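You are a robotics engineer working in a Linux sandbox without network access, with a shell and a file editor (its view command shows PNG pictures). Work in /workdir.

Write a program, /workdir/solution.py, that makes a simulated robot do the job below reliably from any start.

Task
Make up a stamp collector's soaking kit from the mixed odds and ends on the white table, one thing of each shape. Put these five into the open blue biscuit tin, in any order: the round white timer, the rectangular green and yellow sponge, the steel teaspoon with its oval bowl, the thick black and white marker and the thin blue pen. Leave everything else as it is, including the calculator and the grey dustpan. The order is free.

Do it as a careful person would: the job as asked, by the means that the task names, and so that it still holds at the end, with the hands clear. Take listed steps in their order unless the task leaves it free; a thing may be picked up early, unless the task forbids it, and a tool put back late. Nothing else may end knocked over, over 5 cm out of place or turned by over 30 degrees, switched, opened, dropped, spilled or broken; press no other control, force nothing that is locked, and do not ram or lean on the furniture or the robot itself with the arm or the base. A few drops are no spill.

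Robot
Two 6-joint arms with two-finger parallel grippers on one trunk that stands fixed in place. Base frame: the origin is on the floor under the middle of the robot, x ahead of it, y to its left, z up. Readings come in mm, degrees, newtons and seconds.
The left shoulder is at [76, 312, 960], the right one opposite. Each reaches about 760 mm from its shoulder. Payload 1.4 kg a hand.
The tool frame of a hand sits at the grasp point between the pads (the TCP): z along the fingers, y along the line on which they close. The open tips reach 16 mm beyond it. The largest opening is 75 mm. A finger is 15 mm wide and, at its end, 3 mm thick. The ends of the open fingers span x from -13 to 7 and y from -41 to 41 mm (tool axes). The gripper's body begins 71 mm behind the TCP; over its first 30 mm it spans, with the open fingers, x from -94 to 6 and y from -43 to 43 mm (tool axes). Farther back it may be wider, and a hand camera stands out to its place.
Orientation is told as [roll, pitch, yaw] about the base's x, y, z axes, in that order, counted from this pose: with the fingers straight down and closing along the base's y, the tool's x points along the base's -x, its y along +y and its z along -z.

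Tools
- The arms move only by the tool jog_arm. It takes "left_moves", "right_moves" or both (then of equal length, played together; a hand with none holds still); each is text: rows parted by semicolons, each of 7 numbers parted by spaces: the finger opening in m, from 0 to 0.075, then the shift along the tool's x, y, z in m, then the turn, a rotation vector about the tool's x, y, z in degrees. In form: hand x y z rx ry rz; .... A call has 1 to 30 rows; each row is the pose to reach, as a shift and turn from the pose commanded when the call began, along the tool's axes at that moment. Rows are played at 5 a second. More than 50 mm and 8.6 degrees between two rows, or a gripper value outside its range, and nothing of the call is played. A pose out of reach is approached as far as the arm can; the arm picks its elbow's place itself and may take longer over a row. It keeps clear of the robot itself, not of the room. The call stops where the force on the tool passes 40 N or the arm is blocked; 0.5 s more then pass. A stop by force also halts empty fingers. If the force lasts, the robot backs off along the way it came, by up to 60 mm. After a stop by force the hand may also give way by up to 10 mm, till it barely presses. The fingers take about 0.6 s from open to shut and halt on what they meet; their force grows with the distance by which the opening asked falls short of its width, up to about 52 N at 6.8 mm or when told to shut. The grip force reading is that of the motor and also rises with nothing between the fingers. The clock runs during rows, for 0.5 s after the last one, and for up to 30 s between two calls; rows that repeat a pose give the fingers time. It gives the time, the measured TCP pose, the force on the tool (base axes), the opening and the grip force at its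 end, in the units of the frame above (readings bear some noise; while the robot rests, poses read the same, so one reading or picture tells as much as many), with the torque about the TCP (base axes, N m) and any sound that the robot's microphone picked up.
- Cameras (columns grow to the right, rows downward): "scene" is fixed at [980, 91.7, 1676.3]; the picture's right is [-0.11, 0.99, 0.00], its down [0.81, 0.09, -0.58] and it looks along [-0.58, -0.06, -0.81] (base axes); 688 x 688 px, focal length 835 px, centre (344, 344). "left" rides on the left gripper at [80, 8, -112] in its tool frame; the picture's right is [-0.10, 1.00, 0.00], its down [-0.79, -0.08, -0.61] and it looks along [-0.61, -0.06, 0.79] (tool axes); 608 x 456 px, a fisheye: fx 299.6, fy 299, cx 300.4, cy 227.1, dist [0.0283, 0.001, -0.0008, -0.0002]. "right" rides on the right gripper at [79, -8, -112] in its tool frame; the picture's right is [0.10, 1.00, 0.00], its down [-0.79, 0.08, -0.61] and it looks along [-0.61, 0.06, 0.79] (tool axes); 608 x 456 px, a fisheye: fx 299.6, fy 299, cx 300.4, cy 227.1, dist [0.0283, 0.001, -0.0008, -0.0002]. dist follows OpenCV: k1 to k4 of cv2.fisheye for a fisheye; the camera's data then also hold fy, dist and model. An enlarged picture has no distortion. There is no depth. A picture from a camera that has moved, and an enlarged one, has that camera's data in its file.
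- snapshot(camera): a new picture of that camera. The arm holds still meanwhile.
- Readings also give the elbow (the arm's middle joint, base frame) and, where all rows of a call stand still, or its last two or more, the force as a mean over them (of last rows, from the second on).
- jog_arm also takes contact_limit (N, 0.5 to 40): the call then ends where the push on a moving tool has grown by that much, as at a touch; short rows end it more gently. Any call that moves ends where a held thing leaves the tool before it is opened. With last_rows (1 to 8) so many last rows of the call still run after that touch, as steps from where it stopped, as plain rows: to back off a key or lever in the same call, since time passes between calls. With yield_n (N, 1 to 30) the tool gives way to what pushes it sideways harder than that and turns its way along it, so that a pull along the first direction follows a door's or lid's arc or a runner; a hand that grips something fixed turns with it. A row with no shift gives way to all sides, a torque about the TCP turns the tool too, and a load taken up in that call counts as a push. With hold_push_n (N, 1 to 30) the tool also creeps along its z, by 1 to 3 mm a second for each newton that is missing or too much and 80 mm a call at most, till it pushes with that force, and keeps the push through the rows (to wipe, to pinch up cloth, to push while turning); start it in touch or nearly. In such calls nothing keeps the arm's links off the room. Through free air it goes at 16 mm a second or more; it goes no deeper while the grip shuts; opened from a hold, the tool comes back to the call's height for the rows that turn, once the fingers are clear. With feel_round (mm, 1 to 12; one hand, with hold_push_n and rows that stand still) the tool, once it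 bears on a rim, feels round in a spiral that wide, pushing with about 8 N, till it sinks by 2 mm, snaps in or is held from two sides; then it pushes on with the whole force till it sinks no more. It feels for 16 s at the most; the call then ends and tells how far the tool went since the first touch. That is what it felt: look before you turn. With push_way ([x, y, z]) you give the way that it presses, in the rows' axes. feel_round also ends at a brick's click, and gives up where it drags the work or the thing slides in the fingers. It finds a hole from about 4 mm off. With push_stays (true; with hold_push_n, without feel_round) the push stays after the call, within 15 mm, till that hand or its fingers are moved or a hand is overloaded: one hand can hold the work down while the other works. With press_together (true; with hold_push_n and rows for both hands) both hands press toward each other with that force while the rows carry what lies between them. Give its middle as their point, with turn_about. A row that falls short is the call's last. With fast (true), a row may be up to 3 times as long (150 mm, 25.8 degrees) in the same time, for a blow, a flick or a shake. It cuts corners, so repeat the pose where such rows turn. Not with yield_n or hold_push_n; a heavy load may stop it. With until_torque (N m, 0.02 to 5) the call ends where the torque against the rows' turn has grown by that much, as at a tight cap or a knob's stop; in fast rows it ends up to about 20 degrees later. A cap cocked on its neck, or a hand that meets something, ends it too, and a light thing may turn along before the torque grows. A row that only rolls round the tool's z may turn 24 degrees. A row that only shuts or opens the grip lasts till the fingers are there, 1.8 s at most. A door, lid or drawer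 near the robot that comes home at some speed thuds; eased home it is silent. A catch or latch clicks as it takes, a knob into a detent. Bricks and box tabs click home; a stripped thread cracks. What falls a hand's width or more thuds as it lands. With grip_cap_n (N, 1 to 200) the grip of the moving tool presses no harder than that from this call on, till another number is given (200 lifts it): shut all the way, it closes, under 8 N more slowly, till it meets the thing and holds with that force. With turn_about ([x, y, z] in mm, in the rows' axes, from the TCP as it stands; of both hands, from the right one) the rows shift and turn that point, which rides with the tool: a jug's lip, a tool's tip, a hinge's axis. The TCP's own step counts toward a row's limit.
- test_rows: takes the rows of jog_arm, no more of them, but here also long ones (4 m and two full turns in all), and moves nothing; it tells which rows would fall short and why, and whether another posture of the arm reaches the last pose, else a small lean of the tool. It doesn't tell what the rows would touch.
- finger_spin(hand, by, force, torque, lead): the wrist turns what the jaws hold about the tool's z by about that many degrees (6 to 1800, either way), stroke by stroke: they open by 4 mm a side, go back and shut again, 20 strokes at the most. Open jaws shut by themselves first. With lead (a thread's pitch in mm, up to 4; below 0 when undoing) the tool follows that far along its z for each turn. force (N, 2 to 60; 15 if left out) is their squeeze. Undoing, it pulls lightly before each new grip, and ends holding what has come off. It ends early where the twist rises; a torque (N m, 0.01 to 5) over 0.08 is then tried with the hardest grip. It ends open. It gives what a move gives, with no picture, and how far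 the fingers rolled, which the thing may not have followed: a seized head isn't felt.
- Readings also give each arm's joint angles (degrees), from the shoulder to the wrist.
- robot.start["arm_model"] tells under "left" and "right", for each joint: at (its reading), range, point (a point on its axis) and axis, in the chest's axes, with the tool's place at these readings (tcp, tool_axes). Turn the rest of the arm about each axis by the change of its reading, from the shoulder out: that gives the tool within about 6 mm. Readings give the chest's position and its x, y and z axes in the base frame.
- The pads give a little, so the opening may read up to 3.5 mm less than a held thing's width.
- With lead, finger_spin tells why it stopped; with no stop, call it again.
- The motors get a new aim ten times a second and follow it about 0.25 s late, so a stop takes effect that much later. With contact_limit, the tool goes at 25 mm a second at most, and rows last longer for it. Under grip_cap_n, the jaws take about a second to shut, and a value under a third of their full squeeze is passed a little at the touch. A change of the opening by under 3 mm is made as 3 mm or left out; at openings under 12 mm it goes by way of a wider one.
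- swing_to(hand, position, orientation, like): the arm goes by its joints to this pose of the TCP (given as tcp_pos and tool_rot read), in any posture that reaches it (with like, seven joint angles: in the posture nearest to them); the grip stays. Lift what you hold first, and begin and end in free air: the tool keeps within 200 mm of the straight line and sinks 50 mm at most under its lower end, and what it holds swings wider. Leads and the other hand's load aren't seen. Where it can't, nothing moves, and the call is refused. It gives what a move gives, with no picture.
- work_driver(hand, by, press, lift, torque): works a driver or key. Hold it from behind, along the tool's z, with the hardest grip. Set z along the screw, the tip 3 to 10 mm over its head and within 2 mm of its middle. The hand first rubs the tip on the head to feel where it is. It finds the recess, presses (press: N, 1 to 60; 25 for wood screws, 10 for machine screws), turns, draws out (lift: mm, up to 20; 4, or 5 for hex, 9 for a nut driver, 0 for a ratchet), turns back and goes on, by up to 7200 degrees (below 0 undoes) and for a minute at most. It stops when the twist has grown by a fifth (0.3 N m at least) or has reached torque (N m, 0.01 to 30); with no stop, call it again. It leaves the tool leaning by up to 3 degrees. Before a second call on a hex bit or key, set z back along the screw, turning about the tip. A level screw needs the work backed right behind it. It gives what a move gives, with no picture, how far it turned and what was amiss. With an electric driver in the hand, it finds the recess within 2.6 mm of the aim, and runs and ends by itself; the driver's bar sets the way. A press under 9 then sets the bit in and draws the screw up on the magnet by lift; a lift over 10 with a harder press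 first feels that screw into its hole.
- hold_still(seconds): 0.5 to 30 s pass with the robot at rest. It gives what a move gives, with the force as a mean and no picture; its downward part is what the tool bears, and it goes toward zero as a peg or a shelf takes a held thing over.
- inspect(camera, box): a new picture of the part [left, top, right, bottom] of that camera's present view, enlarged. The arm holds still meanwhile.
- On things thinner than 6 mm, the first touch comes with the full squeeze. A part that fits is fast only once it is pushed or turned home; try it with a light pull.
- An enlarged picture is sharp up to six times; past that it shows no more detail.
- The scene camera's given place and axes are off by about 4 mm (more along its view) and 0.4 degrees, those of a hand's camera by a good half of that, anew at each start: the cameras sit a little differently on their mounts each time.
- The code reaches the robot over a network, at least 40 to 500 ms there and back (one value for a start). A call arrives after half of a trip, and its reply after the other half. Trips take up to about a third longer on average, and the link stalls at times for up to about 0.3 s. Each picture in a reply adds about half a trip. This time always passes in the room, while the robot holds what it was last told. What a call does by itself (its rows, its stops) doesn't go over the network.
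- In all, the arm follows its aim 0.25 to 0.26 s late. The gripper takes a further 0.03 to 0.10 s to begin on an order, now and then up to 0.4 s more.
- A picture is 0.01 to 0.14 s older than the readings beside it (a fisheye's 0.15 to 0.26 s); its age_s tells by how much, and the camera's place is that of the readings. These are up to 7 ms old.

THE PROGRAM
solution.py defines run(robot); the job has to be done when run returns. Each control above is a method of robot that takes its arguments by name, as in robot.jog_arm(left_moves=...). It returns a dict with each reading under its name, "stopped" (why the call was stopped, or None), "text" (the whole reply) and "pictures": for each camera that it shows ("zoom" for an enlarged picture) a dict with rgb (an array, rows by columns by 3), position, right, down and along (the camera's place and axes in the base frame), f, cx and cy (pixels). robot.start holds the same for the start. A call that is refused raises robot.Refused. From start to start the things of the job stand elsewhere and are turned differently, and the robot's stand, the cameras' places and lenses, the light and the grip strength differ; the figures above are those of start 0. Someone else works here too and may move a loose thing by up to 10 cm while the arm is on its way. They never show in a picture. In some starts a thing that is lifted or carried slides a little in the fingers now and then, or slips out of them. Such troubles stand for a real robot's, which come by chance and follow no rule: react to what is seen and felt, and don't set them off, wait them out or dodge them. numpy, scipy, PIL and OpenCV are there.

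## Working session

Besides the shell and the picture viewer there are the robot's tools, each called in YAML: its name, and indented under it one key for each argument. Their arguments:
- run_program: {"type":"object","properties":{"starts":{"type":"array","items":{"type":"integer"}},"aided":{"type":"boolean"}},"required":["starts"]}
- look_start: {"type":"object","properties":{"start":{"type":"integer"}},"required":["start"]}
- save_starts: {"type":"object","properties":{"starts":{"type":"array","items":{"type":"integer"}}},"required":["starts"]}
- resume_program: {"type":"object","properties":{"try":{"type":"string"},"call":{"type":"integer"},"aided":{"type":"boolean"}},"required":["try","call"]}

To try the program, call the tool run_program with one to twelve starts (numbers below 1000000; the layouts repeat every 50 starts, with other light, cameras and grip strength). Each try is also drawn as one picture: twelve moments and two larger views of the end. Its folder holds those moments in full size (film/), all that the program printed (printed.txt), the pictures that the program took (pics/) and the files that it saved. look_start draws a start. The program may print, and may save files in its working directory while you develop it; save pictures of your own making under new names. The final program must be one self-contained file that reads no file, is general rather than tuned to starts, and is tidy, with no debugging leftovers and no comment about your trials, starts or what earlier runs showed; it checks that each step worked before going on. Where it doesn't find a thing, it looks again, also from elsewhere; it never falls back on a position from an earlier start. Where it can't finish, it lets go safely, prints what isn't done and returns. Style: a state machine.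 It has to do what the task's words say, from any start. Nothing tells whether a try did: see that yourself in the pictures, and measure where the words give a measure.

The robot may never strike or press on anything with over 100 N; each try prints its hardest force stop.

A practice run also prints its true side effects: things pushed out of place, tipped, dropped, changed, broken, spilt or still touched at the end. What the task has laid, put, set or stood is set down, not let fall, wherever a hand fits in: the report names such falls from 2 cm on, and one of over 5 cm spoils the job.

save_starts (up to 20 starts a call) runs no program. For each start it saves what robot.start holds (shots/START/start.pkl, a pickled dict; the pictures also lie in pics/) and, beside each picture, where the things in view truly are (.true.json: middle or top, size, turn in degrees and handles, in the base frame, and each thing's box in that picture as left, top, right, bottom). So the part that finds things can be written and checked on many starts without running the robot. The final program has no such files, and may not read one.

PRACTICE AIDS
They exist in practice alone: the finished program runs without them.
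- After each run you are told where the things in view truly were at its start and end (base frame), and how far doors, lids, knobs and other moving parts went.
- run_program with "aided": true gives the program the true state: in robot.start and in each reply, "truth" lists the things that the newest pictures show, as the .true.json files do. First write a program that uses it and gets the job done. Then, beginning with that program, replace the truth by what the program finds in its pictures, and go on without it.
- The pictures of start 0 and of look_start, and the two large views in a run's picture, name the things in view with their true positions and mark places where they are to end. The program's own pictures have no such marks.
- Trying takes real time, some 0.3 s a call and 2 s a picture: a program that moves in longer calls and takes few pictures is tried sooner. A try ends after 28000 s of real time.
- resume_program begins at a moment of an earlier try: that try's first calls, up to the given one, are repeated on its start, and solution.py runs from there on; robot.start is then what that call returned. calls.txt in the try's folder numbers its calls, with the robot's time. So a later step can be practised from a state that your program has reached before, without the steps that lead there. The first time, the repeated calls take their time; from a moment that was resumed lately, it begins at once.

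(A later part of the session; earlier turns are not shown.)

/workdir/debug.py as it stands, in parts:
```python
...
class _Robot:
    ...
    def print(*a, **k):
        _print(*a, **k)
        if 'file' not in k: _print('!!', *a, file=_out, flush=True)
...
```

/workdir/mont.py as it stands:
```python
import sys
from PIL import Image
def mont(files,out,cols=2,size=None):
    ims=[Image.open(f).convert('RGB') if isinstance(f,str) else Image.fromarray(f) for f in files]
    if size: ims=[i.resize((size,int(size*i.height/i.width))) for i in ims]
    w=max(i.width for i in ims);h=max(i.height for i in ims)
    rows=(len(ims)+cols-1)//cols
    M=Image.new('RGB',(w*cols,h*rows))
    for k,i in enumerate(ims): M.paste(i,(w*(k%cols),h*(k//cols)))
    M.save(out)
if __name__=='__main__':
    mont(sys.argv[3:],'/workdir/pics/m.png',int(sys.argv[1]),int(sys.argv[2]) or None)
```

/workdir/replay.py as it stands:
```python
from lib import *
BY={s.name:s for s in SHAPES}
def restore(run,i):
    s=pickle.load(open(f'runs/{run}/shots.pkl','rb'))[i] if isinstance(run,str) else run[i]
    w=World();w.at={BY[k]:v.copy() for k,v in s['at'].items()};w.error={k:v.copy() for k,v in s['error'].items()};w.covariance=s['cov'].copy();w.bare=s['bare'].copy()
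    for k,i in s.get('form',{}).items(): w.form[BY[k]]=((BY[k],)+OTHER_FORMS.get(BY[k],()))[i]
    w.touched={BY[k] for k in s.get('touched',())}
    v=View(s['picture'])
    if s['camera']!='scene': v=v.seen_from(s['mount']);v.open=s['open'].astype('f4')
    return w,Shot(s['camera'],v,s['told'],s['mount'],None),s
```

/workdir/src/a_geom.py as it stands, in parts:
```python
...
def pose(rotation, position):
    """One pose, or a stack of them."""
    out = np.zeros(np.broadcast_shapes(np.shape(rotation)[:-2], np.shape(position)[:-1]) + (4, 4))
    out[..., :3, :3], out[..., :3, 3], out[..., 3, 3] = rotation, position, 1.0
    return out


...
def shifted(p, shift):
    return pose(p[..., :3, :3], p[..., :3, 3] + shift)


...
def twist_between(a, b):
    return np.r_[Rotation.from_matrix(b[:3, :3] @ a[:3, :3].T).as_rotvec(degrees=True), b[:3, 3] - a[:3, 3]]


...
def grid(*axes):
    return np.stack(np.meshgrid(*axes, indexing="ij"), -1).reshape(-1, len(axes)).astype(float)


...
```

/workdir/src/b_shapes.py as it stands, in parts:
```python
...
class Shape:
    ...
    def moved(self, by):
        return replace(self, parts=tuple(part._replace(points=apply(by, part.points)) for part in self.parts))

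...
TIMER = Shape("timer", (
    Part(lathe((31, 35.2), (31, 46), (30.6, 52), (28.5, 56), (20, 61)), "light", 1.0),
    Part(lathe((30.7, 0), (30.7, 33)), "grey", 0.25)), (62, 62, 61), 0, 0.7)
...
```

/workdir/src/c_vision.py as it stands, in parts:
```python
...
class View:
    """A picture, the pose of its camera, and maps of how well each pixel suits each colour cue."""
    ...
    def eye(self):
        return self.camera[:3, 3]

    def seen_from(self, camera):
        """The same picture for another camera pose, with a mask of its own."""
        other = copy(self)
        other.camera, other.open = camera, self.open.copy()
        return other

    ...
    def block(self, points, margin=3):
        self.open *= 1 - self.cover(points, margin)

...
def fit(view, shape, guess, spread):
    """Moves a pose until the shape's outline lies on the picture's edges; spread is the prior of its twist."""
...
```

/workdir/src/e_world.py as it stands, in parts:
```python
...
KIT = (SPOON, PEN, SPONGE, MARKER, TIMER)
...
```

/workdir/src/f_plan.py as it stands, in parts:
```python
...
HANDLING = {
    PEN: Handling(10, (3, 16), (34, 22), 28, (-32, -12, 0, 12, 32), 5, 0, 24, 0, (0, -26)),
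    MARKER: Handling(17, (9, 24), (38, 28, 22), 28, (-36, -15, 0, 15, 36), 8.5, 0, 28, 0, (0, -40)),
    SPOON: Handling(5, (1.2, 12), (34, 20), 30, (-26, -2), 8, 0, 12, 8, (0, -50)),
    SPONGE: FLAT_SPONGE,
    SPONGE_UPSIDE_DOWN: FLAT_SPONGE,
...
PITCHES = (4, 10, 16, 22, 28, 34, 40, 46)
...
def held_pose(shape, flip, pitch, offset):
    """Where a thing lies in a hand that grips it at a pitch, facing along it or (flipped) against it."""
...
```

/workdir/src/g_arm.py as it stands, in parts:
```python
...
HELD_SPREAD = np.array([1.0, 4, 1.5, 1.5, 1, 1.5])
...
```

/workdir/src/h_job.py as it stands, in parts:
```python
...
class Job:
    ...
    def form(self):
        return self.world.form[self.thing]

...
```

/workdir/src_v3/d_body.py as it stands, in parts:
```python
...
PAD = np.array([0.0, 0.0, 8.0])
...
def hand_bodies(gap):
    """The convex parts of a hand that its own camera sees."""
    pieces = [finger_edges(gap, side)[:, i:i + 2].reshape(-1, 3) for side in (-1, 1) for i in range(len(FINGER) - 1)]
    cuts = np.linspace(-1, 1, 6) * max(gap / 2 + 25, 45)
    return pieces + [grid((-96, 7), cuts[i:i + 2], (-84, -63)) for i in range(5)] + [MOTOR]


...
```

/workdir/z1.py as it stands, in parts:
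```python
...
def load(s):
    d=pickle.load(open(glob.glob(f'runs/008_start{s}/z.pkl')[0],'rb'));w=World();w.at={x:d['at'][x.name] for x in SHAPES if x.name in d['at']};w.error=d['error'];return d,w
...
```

run_program:
  starts: [50,51,52,53,54,56,58,60,62,63]
  aided: true

```text
start 50: the program ran to its end; ended at 444 s after 308 calls; force stops 0; side effects: none; picture: runs/014_start50/film.png
truly, at the start (base frame, mm): kitchen timer middle [510.0, 280.0, 771.0], turned -90.0 degrees; biscuit tin top [603.0, -73.0, 754.0], turned -7.0 degrees; sponge middle [493.0, 175.0, 770.0]; marker pen middle [570.0, 220.0, 763.0], turned -90.0 degrees; teaspoon middle [418.0, -23.0, 757.0], turned -89.0 degrees; pen middle [396.0, -262.0, 755.0], turned -35.0 degrees; dial middle [510.0, 280.0, 802.0], turned to 0.0 degrees (shut 0.0, open 355.0); biscuit tin middle [603.0, -73.0, 792.0], turned -7.0 degrees
truly, at the end (base frame, mm): kitchen timer middle [587.0, -46.0, 803.0], turned -83.0 degrees; biscuit tin top [612.0, -72.0, 754.0], turned -8.0 degrees; sponge middle [594.0, -41.0, 770.0]; marker pen middle [633.0, -124.0, 763.0], turned -154.0 degrees; teaspoon middle [611.0, -106.0, 761.0], turned -159.0 degrees; pen middle [611.0, -82.0, 758.0], turned 22.0 degrees
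truly, parts that move: dial turns from 0 (shut) to 355 (open) degrees: 0 at the start, 0 to 0.1 on the way, 0.1 at the end
set_down, timer: the hand met something 33 mm early
All five things are in the tin.

start 51: the program ran to its end; ended at 446 s after 360 calls; force stops 1, the hardest at 40 N; side effects: none; picture: runs/014_start51/film.png
truly, at the start (base frame, mm): kitchen timer middle [590.0, 199.0, 771.0], turned -90.0 degrees; biscuit tin top [622.0, -109.0, 754.0], turned -8.0 degrees; sponge middle [573.0, 94.0, 770.0]; marker pen middle [650.0, 139.0, 763.0], turned -90.0 degrees; teaspoon middle [426.0, -134.0, 757.0], turned -94.0 degrees; pen middle [629.0, -389.0, 755.0], turned 176.0 degrees; biscuit tin middle [622.0, -109.0, 792.0], turned -8.0 degrees
truly, at the end (base frame, mm): kitchen timer middle [614.0, -90.0, 803.0], turned -85.0 degrees; biscuit tin top [622.0, -112.0, 754.0], turned -9.0 degrees; sponge middle [613.0, -89.0, 770.0]; marker pen middle [625.0, -148.0, 764.0], turned -170.0 degrees; teaspoon middle [644.0, -161.0, 761.0], turned -161.0 degrees; pen middle [629.0, -129.0, 759.0], turned -172.0 degrees
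truly, parts that move: dial turns from 0 (shut) to 355 (open) degrees: 0 at the start, 0 to 0.1 on the way, 0 at the end
grip, marker: the fingers stand at 0 mm, so they don't hold it
grip, marker: the right arm was stopped: stopped in row 2 (right hand): the held thing left the tool; the commanded pose is now the measured one
recover, marker: the right arm was stopped: stopped in row 1 (right hand): the held thing left the tool; the commanded pose is now the measured one
set_down, timer: the hand met something 29 mm early
set_down, timer: the left arm was stopped: stopped in row 1 (left hand): the force on the tool passed its limit at 40 N (the readings are from after the stop); the commanded pose is now the measured one
All five things are in the tin.

start 52: the program ran to its end; ended at 457 s after 306 calls; force stops 0; side effects: none; picture: runs/014_start52/film.png
truly, at the start (base frame, mm): kitchen timer middle [551.0, 230.0, 771.0], turned -90.0 degrees; biscuit tin top [585.0, -114.0, 754.0], turned -17.0 degrees; sponge middle [534.0, 125.0, 770.0]; marker pen middle [611.0, 170.0, 763.0], turned -90.0 degrees; teaspoon middle [350.0, -142.0, 757.0], turned 88.0 degrees; pen middle [413.0, -297.0, 755.0], turned -148.0 degrees; biscuit tin middle [585.0, -114.0, 792.0], turned -17.0 degrees; dial middle [551.0, 230.0, 802.0], turned to 0.0 degrees (shut 0.0, open 355.0)
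truly, at the end (base frame, mm): kitchen timer middle [582.0, -99.0, 803.0], turned -87.0 degrees; sponge middle [578.0, -96.0, 770.0]; marker pen middle [599.0, -149.0, 763.0], turned 23.0 degrees; teaspoon middle [599.0, -166.0, 761.0], turned 14.0 degrees; pen middle [583.0, -135.0, 759.0], turned -160.0 degrees
truly, parts that move: dial turns from 0 (shut) to 355 (open) degrees: 0 at the start, 0 to 0 on the way, 0 at the end
All five things are in the tin.

start 53: the program ran to its end; ended at 412 s after 322 calls; force stops 0; side effects: none; picture: runs/014_start53/film.png
truly, at the start (base frame, mm): kitchen timer middle [534.0, 230.0, 771.0], turned -90.0 degrees; biscuit tin top [594.0, -137.0, 754.0], turned 85.0 degrees; sponge middle [517.0, 125.0, 770.0]; marker pen middle [594.0, 170.0, 763.0], turned -90.0 degrees; teaspoon middle [379.0, -77.0, 757.0], turned -22.0 degrees; pen middle [456.0, -333.0, 755.0], turned -146.0 degrees; biscuit tin middle [594.0, -137.0, 792.0], turned 85.0 degrees; dial middle [534.0, 230.0, 802.0], turned to 0.0 degrees (shut 0.0, open 355.0)
truly, at the end (base frame, mm): kitchen timer middle [591.0, -103.0, 803.0], turned -100.0 degrees; biscuit tin top [594.0, -140.0, 754.0], turned 85.0 degrees; sponge middle [596.0, -101.0, 770.0]; marker pen middle [606.0, -170.0, 763.0], turned 17.0 degrees; teaspoon middle [596.0, -192.0, 761.0], turned 7.0 degrees; pen middle [599.0, -148.0, 759.0], turned -163.0 degrees
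truly, parts that move: dial turns from 0 (shut) to 355 (open) degrees: 0 at the start, 0 to 0.4 on the way, 0.4 at the end
grip, timer: the left arm was stopped: stopped in row 5 (left hand): the held thing left the tool; the commanded pose is now the measured one
grip, timer: the fingers stand at 0 mm, so they don't hold it
All five things are in the tin.

start 54: the program ran to its end; ended at 284 s after 237 calls; force stops 0; side effects: none; picture: runs/014_start54/film.png
truly, at the start (base frame, mm): kitchen timer middle [524.0, 180.0, 771.0], turned -90.0 degrees; biscuit tin top [571.0, -156.0, 754.0], turned 70.0 degrees; sponge middle [507.0, 75.0, 770.0]; marker pen middle [584.0, 120.0, 763.0], turned -90.0 degrees; teaspoon middle [395.0, -206.0, 757.0], turned 82.0 degrees; pen middle [391.0, -386.0, 755.0], turned -72.0 degrees; biscuit tin middle [571.0, -156.0, 792.0], turned 70.0 degrees; dial middle [524.0, 180.0, 802.0], turned to 0.0 degrees (shut 0.0, open 355.0)
truly, at the end (base frame, mm): kitchen timer middle [569.0, -142.0, 803.0], turned -121.0 degrees; biscuit tin top [572.0, -160.0, 754.0], turned 70.0 degrees; sponge middle [570.0, -140.0, 770.0]; marker pen middle [570.0, -215.0, 764.0], turned 178.0 degrees; teaspoon middle [565.0, -196.0, 761.0], turned 3.0 degrees; pen middle [586.0, -176.0, 759.0], turned 13.0 degrees; funnel middle [677.0, -370.0, 856.0], turned -90.0 degrees
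truly, parts that move: dial turns from 0 (shut) to 355 (open) degrees: 0 at the start, 0 to 0 on the way, 0 at the end
All five things are in the tin.

start 56: the program ran to its end; ended at 463 s after 311 calls; force stops 0; side effects: none; picture: runs/014_start56/film.png
truly, at the start (base frame, mm): kitchen timer middle [537.0, 180.0, 771.0], turned -90.0 degrees; biscuit tin top [600.0, -119.0, 754.0], turned 93.0 degrees; sponge middle [520.0, 75.0, 770.0]; marker pen middle [597.0, 120.0, 763.0], turned -90.0 degrees; teaspoon middle [372.0, -230.0, 757.0], turned 128.0 degrees; pen middle [464.0, -321.0, 755.0], turned 94.0 degrees; dial middle [537.0, 180.0, 802.0], turned to 0.0 degrees (shut 0.0, open 355.0); biscuit tin middle [600.0, -119.0, 792.0], turned 93.0 degrees
truly, at the end (base frame, mm): kitchen timer middle [591.0, -104.0, 803.0], turned -78.0 degrees; biscuit tin top [599.0, -118.0, 754.0], turned 93.0 degrees; sponge middle [594.0, -99.0, 770.0]; marker pen middle [611.0, -153.0, 769.0], turned -171.0 degrees; teaspoon middle [612.0, -167.0, 761.0], turned -161.0 degrees; pen middle [608.0, -143.0, 760.0], turned -163.0 degrees; funnel middle [677.0, -370.0, 856.0], turned -90.0 degrees
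truly, parts that move: dial turns from 0 (shut) to 355 (open) degrees: 0 at the start, 0 to 0 on the way, 0 at the end
approach, teaspoon: not where it was
All five things are in the tin.

start 58: the program ran to its end; ended at 471 s after 372 calls; force stops 0; side effects: none; picture: runs/014_start58/film.png
truly, at the start (base frame, mm): kitchen timer middle [608.0, 180.0, 771.0], turned -90.0 degrees; biscuit tin top [612.0, -158.0, 754.0], turned -95.0 degrees; sponge middle [591.0, 75.0, 770.0]; marker pen middle [668.0, 120.0, 763.0], turned -90.0 degrees; teaspoon middle [470.0, -165.0, 757.0], turned 88.0 degrees; pen middle [451.0, -328.0, 755.0], turned 60.0 degrees; dial middle [608.0, 180.0, 802.0], turned to 0.0 degrees (shut 0.0, open 355.0); biscuit tin middle [612.0, -158.0, 792.0], turned -95.0 degrees
truly, at the end (base frame, mm): kitchen timer middle [600.0, -128.0, 803.0], turned -85.0 degrees; biscuit tin top [611.0, -154.0, 754.0], turned -95.0 degrees; sponge middle [606.0, -123.0, 770.0]; marker pen middle [614.0, -189.0, 773.0], turned -162.0 degrees; teaspoon middle [627.0, -197.0, 761.0], turned 36.0 degrees; pen middle [614.0, -173.0, 758.0], turned 20.0 degrees
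truly, parts that move: dial turns from 0 (shut) to 355 (open) degrees: 0 at the start, 0 to 0 on the way, 0 at the end
grip, teaspoon: the right arm was stopped: stopped in row 6 (right hand): the held thing left the tool; the commanded pose is now the measured one
grip, teaspoon: the right arm was stopped: stopped in row 5 (right hand): the held thing left the tool; the commanded pose is now the measured one
grip, marker: the left arm was stopped: stopped in row 1 (left hand): the held thing left the tool; the commanded pose is now the measured one
All five things are in the tin.

start 60: the program ran to its end; ended at 414 s after 297 calls; force stops 0; side effects: none; picture: runs/014_start60/film.png
truly, at the start (base frame, mm): kitchen timer middle [557.0, 180.0, 771.0], turned -90.0 degrees; biscuit tin top [617.0, -150.0, 754.0], turned -90.0 degrees; sponge middle [540.0, 75.0, 770.0]; marker pen middle [617.0, 120.0, 763.0], turned -90.0 degrees; teaspoon middle [381.0, -2.0, 757.0], turned -81.0 degrees; pen middle [431.0, -258.0, 755.0], turned -170.0 degrees; biscuit tin middle [617.0, -150.0, 792.0], turned -90.0 degrees
truly, at the end (base frame, mm): kitchen timer middle [616.0, -129.0, 803.0], turned -85.0 degrees; sponge middle [612.0, -126.0, 770.0]; marker pen middle [628.0, -181.0, 762.0], turned -172.0 degrees; teaspoon middle [632.0, -200.0, 761.0], turned -166.0 degrees; pen middle [628.0, -165.0, 760.0], turned -172.0 degrees; funnel middle [677.0, -370.0, 856.0], turned -90.0 degrees
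truly, parts that move: dial turns from 0 (shut) to 355 (open) degrees: 0 at the start, 0 to 0.1 on the way, 0.1 at the end
All five things are in the tin.

start 62: the program ran to its end; ended at 365 s after 270 calls; force stops 0; side effects: none; picture: runs/014_start62/film.png
truly, at the start (base frame, mm): kitchen timer middle [540.0, 185.0, 771.0], turned -90.0 degrees; biscuit tin top [528.0, -123.0, 754.0], turned -4.0 degrees; sponge middle [523.0, 80.0, 770.0]; marker pen middle [600.0, 125.0, 763.0], turned -90.0 degrees; teaspoon middle [389.0, -222.0, 757.0], turned -85.0 degrees; pen middle [454.0, -351.0, 755.0], turned -72.0 degrees; biscuit tin middle [528.0, -123.0, 792.0], turned -4.0 degrees; dial middle [540.0, 185.0, 802.0], turned to 0.0 degrees (shut 0.0, open 355.0)
truly, at the end (base frame, mm): kitchen timer middle [518.0, -95.0, 803.0], turned -59.0 degrees; sponge middle [531.0, -88.0, 770.0]; marker pen middle [538.0, -152.0, 762.0], turned -165.0 degrees; teaspoon middle [547.0, -168.0, 761.0], turned -157.0 degrees; pen middle [532.0, -137.0, 758.0], turned 11.0 degrees
truly, parts that move: dial turns from 0 (shut) to 355 (open) degrees: 0 at the start, 0 to 0 on the way, 0 at the end
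All five things are in the tin.

start 63: the program ran to its end; ended at 441 s after 312 calls; force stops 0; side effects: none; picture: runs/014_start63/film.png
truly, at the start (base frame, mm): kitchen timer middle [577.0, 180.0, 771.0], turned -90.0 degrees; biscuit tin top [667.0, -131.0, 754.0], turned -2.0 degrees; sponge middle [560.0, 75.0, 770.0]; marker pen middle [637.0, 120.0, 763.0], turned -90.0 degrees; teaspoon middle [417.0, -210.0, 757.0], turned -151.0 degrees; pen middle [539.0, -447.0, 755.0], turned 118.0 degrees; dial middle [577.0, 180.0, 802.0], turned to 0.0 degrees (shut 0.0, open 355.0); dustpan middle [655.0, 120.0, 782.0], turned 180.0 degrees
truly, at the end (base frame, mm): kitchen timer middle [657.0, -103.0, 803.0], turned -84.0 degrees; biscuit tin top [667.0, -129.0, 754.0], turned -2.0 degrees; sponge middle [641.0, -103.0, 770.0]; marker pen middle [670.0, -154.0, 763.0], turned -175.0 degrees; teaspoon middle [678.0, -173.0, 761.0], turned -168.0 degrees; pen middle [661.0, -140.0, 759.0], turned -172.0 degrees
truly, parts that move: dial turns from 0 (shut) to 355 (open) degrees: 0 at the start, 0 to 0.1 on the way, 0.1 at the end
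All five things are in the tin.
```

```bash
cd /workdir && for r in 014_start50 014_start51; do echo == $r; grep -B12 -A14 "set_down, timer: the hand met" runs/$r/out.txt | sed 's/  */ /g' | cut -c1-260; done
```

```text
== 014_start50
 look#35 left +bisc0.93/0.7 +time0.93/1.0 +dust0.84/0.7 err [ 0. -2.6 -2.2 2.6 -0.7 0.5] TRUE tin [602.0, -68.0, 792.0]
[241] GRIP timer
 lower 18/16 15/16 11/12 9/8 4/4 4/4 4/3 -> left -0.1 lat(tool) [-0.4 -0.1 0.1] rot [ 0. -0.1 0. ] F [0.8, -0.1, 3.1]
 fingers 0.0 -> 61.6 force 25.3 moved [-1.4 -0.3 -3. ]
 held [0. 0. 0. 0. 0. 0.] match 0.54 shown 0.67 n 9 gap 61.2
 look#36 left +bisc0.92/0.7 +dust1.00/0.4 err [ 0.1 -2.3 -2.4 2.6 -0.9 0.8] TRUE tin [602.0, -68.0, 792.0]
[252] CARRY timer
 held [0. 0. 0. 0. 0. 0.] match 0.53 shown 0.66 n 9 gap 61.0
 look#37 left +bisc0.81/0.5 +dust1.00/0.3 err [ 0.8 -2.9 -2.4 2.9 -8.8 1.7] TRUE tin [602.0, -68.0, 792.0]
 place cost 0.4 fall 0 RELAY xyz [438. 15. 773.] post [ 8. 14. 60.] slack 57
[255] SET_DOWN timer
 lower 1/0 1/14 0/14 -> left 33.5 lat(tool) [-0.4 -1. 0.1] rot [ 0.4 -0.3 0. ] F [-1.1, -1.3, 9.2]
!! set_down, timer: the hand met something 33 mm early
[258] RECOVER timer
 fingers 0.0 -> 61.0 force 25.2 moved [-0. 0. -0.1]
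[259] CARRY timer
 held [0. 0. 0. 0. 0. 0.] match 0.51 shown 0.68 n 9 gap 61.0
 look#38 left +bisc0.82/0.5 +dust1.00/0.4 err [ 0.7 -3.1 -2.5 3.1 -9.2 2.6] TRUE tin [602.0, -68.0, 792.0]
 place cost 0.4 fall 0 RELAY xyz [438. 15. 773.] post [ 8. 14. 60.] slack 57
[261] SET_DOWN timer
 lower 1/14 0/13 0/13 -> left 32.3 lat(tool) [-0.2 -1.9 0. ] rot [ 0.6 -0.2 0.3] F [-9.5, 5.0, 24.8]
 fingers 75 -> 74.8 force 0.0 moved [ 6.5 -2.3 -37.5]
 fingers 75.0 -> 75.0 force 0.0 moved [-0.1 0. -0.2]
[269] VERIFY timer
 look#39 left +bisc0.73/0.6 +time0.79/1.0 +dust0.75/0.4 err [ 0.8 -3. -3.5 -2.8 -7.2 0.1] TRUE tin [612.0, -72.0, 792.0]
[270] CHOOSE timer
 grip timer right cost 0.2 TIN xyz [428. 18. 773.] post [28. 0. -0.] slack 123 bank 0 open 75
== 014_start51
 look#40 left +bisc0.73/0.7 +time0.94/1.0 +dust0.75/0.8 err [ 0.1 -0.1 2.5 -0.3 -0.5 -2.7] TRUE tin [622.0, -112.0, 792.0]
[285] GRIP timer
 lower 14/16 14/16 18/15 4/8 6/6 4/4 4/4 -> left 0.7 lat(tool) [-0.1 0.4 0. ] rot [ 0. -0. 0.] F [-1.2, 0.6, 1.5]
 fingers 0.0 -> 61.2 force 27.6 moved [-1.3 0. -4.8]
 held [0. 0. 0. 0. 0. 0.] match 0.64 shown 0.62 n 9 gap 60.7
 look#41 left +bisc0.79/0.8 +dust0.97/0.5 err [ 0.2 0.2 2.3 -1. -0.9 -3.2] TRUE tin [622.0, -112.0, 792.0]
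[296] CARRY timer
 held [0. 0. 0. 0. 0. 0.] match 0.55 shown 0.62 n 9 gap 60.7
 look#42 left +bisc0.69/0.2 +dust0.88/0.5 err [ 0.9 -0.7 2.1 0.1 0.2 -2.1] TRUE tin [622.0, -112.0, 792.0]
 place cost 1.4 fall 0 RELAY xyz [473. -40. 773.] post [17. 14. 39.] slack 30
[299] SET_DOWN timer
 lower 5/14 0/12 2/12 -> left 28.7 lat(tool) [-4.9 -0.4 2. ] rot [ 0.1 -1.2 -0.1] F [-0.2, 0.7, 8.8]
!! set_down, timer: the hand met something 29 mm early
[302] RECOVER timer
 fingers 0.0 -> 60.7 force 25.1 moved [0.1 0. 0. ]
[303] CARRY timer
 held [0. 0. 0. 0. 0. 0.] match 0.51 shown 0.66 n 9 gap 60.7
 look#43 left +bisc0.72/0.3 +dust0.85/0.5 err [ 1.3 -0.9 2.4 0.8 2.2 -1.1] TRUE tin [622.0, -112.0, 792.0]
 place cost 1.4 fall 0 RELAY xyz [473. -40. 773.] post [17. 14. 39.] slack 30
[305] SET_DOWN timer
 lower 1/0 0/12 0/12 0/12 -> left 28.3 lat(tool) [-4.9 -0.6 2. ] rot [ 0.1 -1.5 -0.1] F [7.0, -1.1, 17.3]
 STOP stopped in row 1 (left hand): the force on the tool passed its limit at 40 N (the readings are from after the stop); the commanded pose is now the measured one | time_s: 376.1 left_tcp_pos: [458.1, -42.9, 768.9] left_tool_rot: [-0.8, -17.5, -2.8] left_fo
!! set_down, timer: the left arm was stopped: stopped in row 1 (left hand): the force on the tool passed its limit at 40 N (the readings are from after the stop); the commanded pose is now the measured one
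[310] RECOVER timer
 fingers 75 -> 74.8 force 0.1 moved [0.1 0. 0. ]
 fingers 75.0 -> 74.8 force 0.0 moved [0. 0. 0.]
 fingers 75.0 -> 74.8 force 0.1 moved [-0. -0.2 0.3]
```

```bash
cd /workdir && python3 mont.py 3 608 runs/014_start50/look036.jpg runs/014_start50/look037.jpg runs/014_start50/look038.jpg runs/014_start51/look041.jpg runs/014_start51/look042.jpg runs/014_start51/look043.jpg; grep -n "^25[0-9]\|^26[0-9]" runs/014_start50/calls.txt | cut -c1-200 | head -24
```

```text
250:250 356.6 s jog_arm
251:251 358.0 s jog_arm
252:252 358.2 s snapshot
253:253 361.5 s jog_arm
254:254 362.7 s jog_arm
255:255 362.9 s snapshot
256:256 364.4 s jog_arm
257:257 365.5 s jog_arm
258:258 366.7 s jog_arm
259:259 367.8 s jog_arm
260:260 369.0 s jog_arm
261:261 369.3 s snapshot
262:262 371.0 s jog_arm
263:263 372.2 s jog_arm
264:264 373.3 s jog_arm
265:265 374.7 s jog_arm
266:266 376.6 s jog_arm
267:267 377.8 s jog_arm
268:268 378.9 s jog_arm
269:269 380.0 s jog_arm
```

View /workdir/pics/m.png

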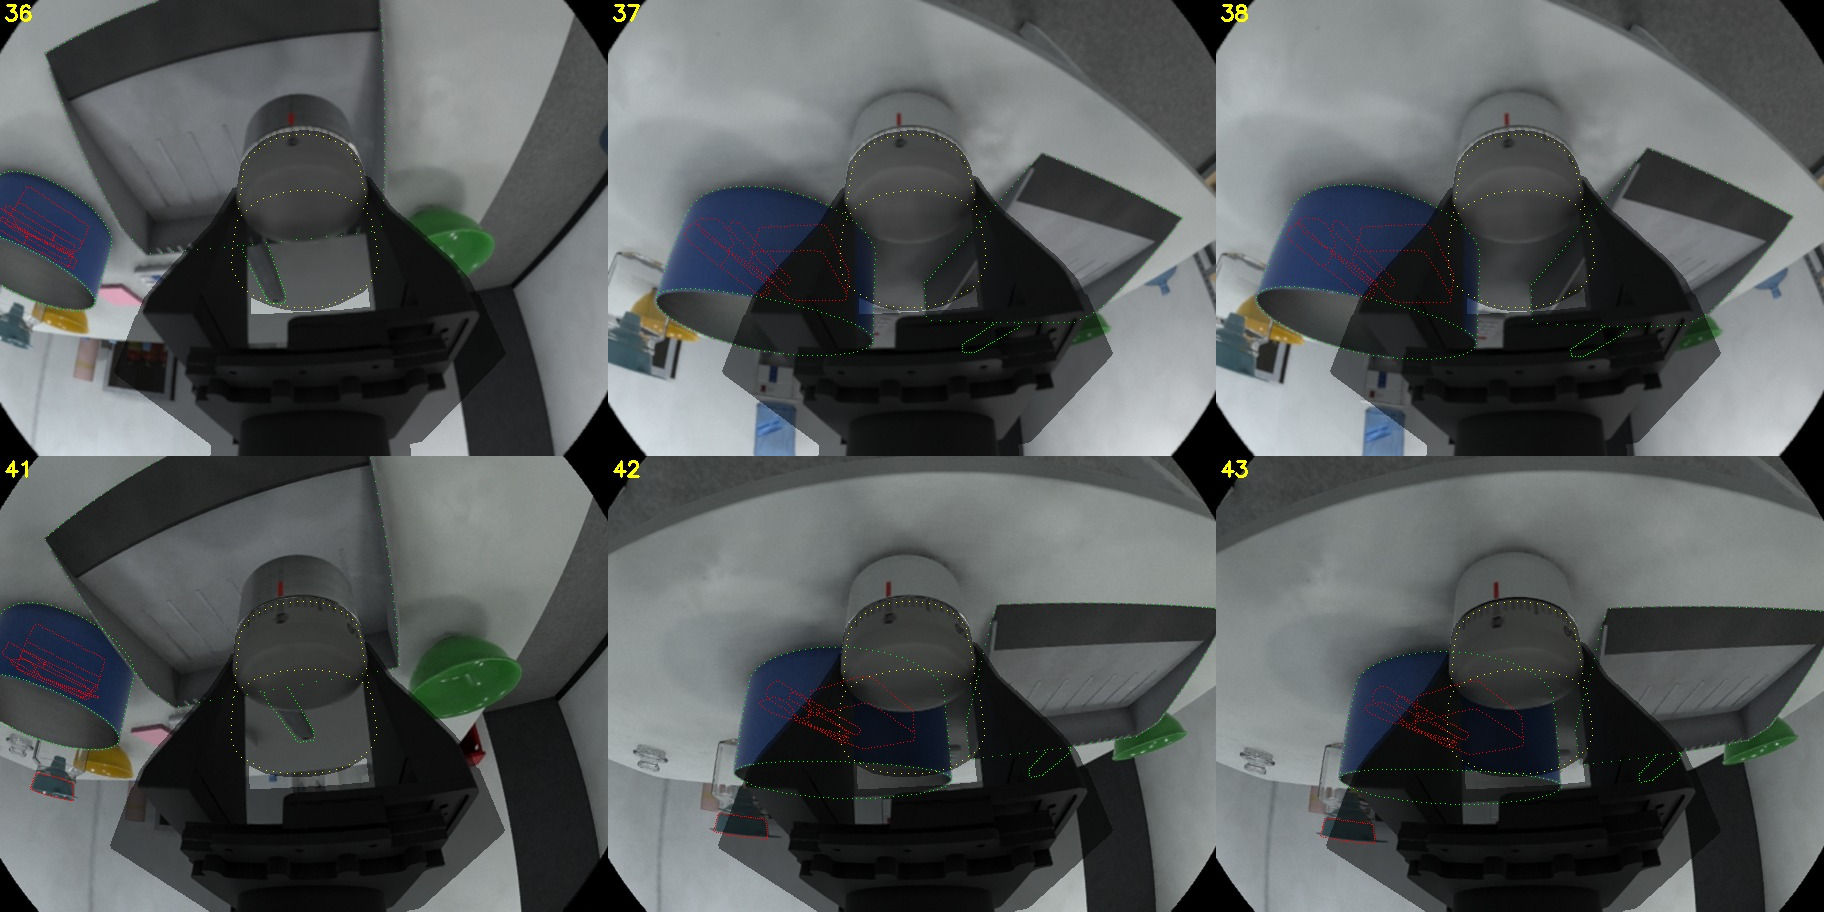

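```bash
cd /workdir && cat > test_held3.py <<'EOF'
from replay import *
import os
SP=HELD_SPREAD
def nominal(form,held):
    f,p,o=grid((0,180),PITCHES,HANDLING[form].offsets).T;H=held_pose(form,f,p,o)
    return min(H,key=lambda h:np.linalg.norm(twist_between(h,held)*[1,1,1,.5,.5,.5]))
name=sys.argv[1];form={s.name:s for s in KIT}[name]
alt=replace(form,parts=tuple(p._replace(cue=c,weight=w) for p,c,w in zip(form.parts,('mouth','mouth'),(1,.6)))) if form is TIMER else None
ims=[]
for run in sys.argv[2:]:
    S=pickle.load(open(f'runs/{run}/shots.pkl','rb'))
    for i,b in enumerate(S):
        if b.get('load')!=name: continue
        if S[i-1].get('load')!=b['load']: held=nominal(form,b['held'])
        v=View(b['picture']).seen_from(b['mount'])
        for part in hand_bodies(b['gap']): v.block(part)
        ab=shifted(held,-PAD);o='%s %2d p%2.0f'%(run.replace('_start','s'),i,np.degrees(np.arcsin(abs(held[0,2]))))
        for f in (form,alt) if alt else (form,):
            fs=[fit(v,f.moved(ab),pose(np.eye(3),PAD-d*held[:3,2]),SP) for d in range(0,43,7)]
            o+=' | '+' '.join('%2.0f'%(100*x.match) for x in fs)
        print(o,flush=True)
        im=b['picture']['rgb'][60:340,204:404,::-1].copy();cv2.putText(im,o[:12],(2,14),0,.5,(0,255,255),1);ims.append(im)
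while len(ims)%10: ims.append(ims[0]*0)
cv2.imwrite(os.environ.get('O','pics/m.png'),np.vstack([np.hstack(ims[i:i+10]) for i in range(0,len(ims),10)]))
EOF
(O=pics/m.png python3 test_held3.py timer 014_start5{0,1,2,3,4,6,8} 014_start6{0,2,3} > /tmp/a.txt & O=pics/m2.png python3 test_held3.py timer 013_start{5,9,11,20,64,69} > /tmp/b.txt; wait); cat /tmp/a.txt /tmp/b.txt
```

```text
014s50 36 p16 | 39 47 31 53 83 86 79 | 57 54 48 56 87 96 87
014s50 37 p16 | 34 56 53 27 76 79 70 | 65 66 66 30 90 90 90
014s50 38 p16 | 27 58 58 32 72 79 71 | 68 69 70 33 89 89 88
014s50 42 p28 | 55 59 46 39 42 39 28 | 59 57 39 39 39 39 40
014s50 43 p28 | 77 81 32 18 25 24 23 | 98 57 71 64 59 67 61
014s51 41 p22 | 65 60 46 51 94 94 89 | 81 65 31 77 95 95 91
014s51 42 p22 | 40 43 39 82 84 83 64 | 77 72 65 94 94 94 92
014s51 43 p22 | 48 47 35 25 85 82 61 | 76 74 41 93 94 93 82
014s51 47 p34 | 58 58 21 21 19 25 21 | 84 77 31 39 37 40 42
014s51 48 p34 | 68 71  4 14  2  8  5 | 92 92 52 59 57 52 57
014s52 38 p16 | 92 92 86 58 40 37 37 | 100 99 71 52 52 45 49
014s52 39 p16 | 37 55 55 47 26 38 26 | 79 84 84 69 65 46 37
014s52 43 p28 | 88 87 50 45 40 32 35 | 97 92 45 36 34 29 31
014s52 44 p28 | 86 86 50 30 12 14 12 | 92 92 65 54 55 52 56
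014s53 34 p16 | 89 92 69 36 47 42 37 | 99 98 63 44 45 35 29
014s53 35 p16 | 59 56 59 48 39 31 28 | 89 90 67 54 51 43 36
014s53 42 p28 | 71 60 31 41 48 39 44 | 68 67 64 39 43 47 39
014s53 43 p28 | 92 88 77 27 16 11 20 | 92 70 82 58 61 65 50
014s54 31 p46 | 49 46  3  4 15 19 10 | 88 74 46 45 54 51 38
014s54 32 p46 | 56 55  2  2  3  2  1 | 98 87 70 61 59 61 59
014s56 38 p16 | 86 89 52 32 28 27 22 | 94 94 54 55 49 50 45
014s56 39 p16 | 47 47 59 35 36 26 26 | 92 92 87 57 56 45 43
014s56 43 p28 | 63 60 28 38 33 39 36 | 90 91 60 41 31 31 33
014s56 44 p28 | 86 87 30 27 14 13 18 | 96 59 67 64 63 61 61
014s58 44 p28 | 74 76 49 47 38 39 15 | 89 58 42 56 51 48 45
014s58 45 p28 | 47 60  6 28 35 38 37 | 75 59 58 54 43 47 45
014s58 49 p28 | 69 57 61 50 43 39 35 | 95 95 74 40 40 38 37
014s58 50 p28 | 94 86 69 34  9 16 14 | 95 81 69 56 55 58 51
014s60 35 p16 | 68 54 38 41 38 27 17 | 89 56 47 42 42 36 39
014s60 36 p16 | 34 54 34 36 25 14 13 | 79 60 43 44 36 27 23
014s60 40 p28 | 70 37 23 42 44 39 41 | 98 60 40 34 33 31 30
014s60 41 p28 | 79 80 30 31 16 13 13 | 90 63 63 69 66 62 64
014s62 31 p16 | 91 89 49 32 28 27 24 | 97 96 56 53 48 48 47
014s62 32 p16 | 46 48 48 14 13 14 13 | 91 92 72 50 43 37 35
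014s62 36 p22 | 79 81 22 23 17 17 18 | 99 98 68 60 56 47 52
014s62 37 p22 | 79 96 34 34 33 17 20 | 91 97 74 65 70 69 55
014s63 39 p16 | 85 88 58 35 39 36 33 | 98 98 54 53 50 46 38
014s63 40 p16 | 39 46 56 47 48 36 37 | 93 96 74 63 62 48 45
014s63 44 p40 | 60 54 19 12 32 30 32 | 94 88 60 34 37 38 25
014s63 45 p40 | 67 64 62  3  2  1  3 | 97 97 96 55 57 57 67
013s5 43 p22 | 79 83 35 40 39 30 23 | 93 96 68 49 53 44 48
013s5 44 p22 | 48 50 20 28 27 18 14 | 88 91 60 47 46 37 41
013s5 52 p46 | 45 39  2 28 28 26 26 | 86 71 29 47 49 47 22
013s5 53 p46 | 45 44  2  1  2  1  0 | 99 77 52 61 58 52 41
013s9 43 p34 | 81 63 69 24 27 27 35 | 90 71 73 65 56 49 44
013s9 44 p34 | 56 61 65 11 39 33 41 | 74 86 92 63 50 48 49
013s9 48 p40 | 62 33  9 32 35 36 29 | 92 82 38 47 41 44 39
013s9 49 p40 | 62  3  3  7  4  9  2 | 97 83 60 61 69 69 48
013s9 50 p40 | 52 30  2 11 13 15 13 | 99 84 49 55 57 61 59
013s11  5 p16 | 77 77 51 34 27 21 22 | 95 95 48 43 48 44 50
013s11  6 p16 | 63 59 53 43 39 35 33 | 92 92 88 68 56 51 49
013s11 35 p16 | 85 86 65 49 48 45 38 | 98 99 52 36 36 37 30
013s11 36 p16 | 94 95 74 35 17 18  8 | 98 98 80 67 64 65 60
013s20 44 p28 | 73 80 49 49 42 43 24 | 52 57 57 52 49 56 47
013s20 45 p28 | 66 68 29 35 29 33 21 | 76 58 47 41 49 51 29
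013s20 46 p28 | 52 55 35 40 40 36  8 | 86 55 60 56 58 49 36
013s20 50 p46 | 59 59  8  8 28 28 24 | 81 81 50 23 35 35 34
013s20 51 p46 | 53 54  3  3  5 13  1 | 90 95 40 51 63 61 58
013s20 52 p46 | 46 47  2  2 19 21 21 | 90 94 42 43 44 42 43
013s64 41 p22 | 92 94 91 28 35 29 24 | 98 99 59 44 57 48 46
013s64 42 p22 | 62 60 39 22 26 25 17 | 94 95 74 56 51 53 47
013s64 46 p40 | 51 46  4 14 25 26 22 | 91 73 44 53 46 56 42
013s64 47 p40 | 59 58  2  2  2  1  1 | 98 96 58 63 60 68 66
013s64 48 p40 | 53 53  2 42 40 47 40 | 93 89 52 55 53 63 63
013s69 37 p22 | 76 88 90 48 48 37 43 | 89 99 65 45 51 44 48
013s69 38 p22 | 42 50 43 41 41 34 36 | 89 92 62 53 44 45 39
013s69 42 p34 | 59 55 22 37 30 32 31 | 83 56 30 37 36 35 38
013s69 43 p34 | 57 57  2  3  6  7  4 | 74 71 62 63 59 65 63
```

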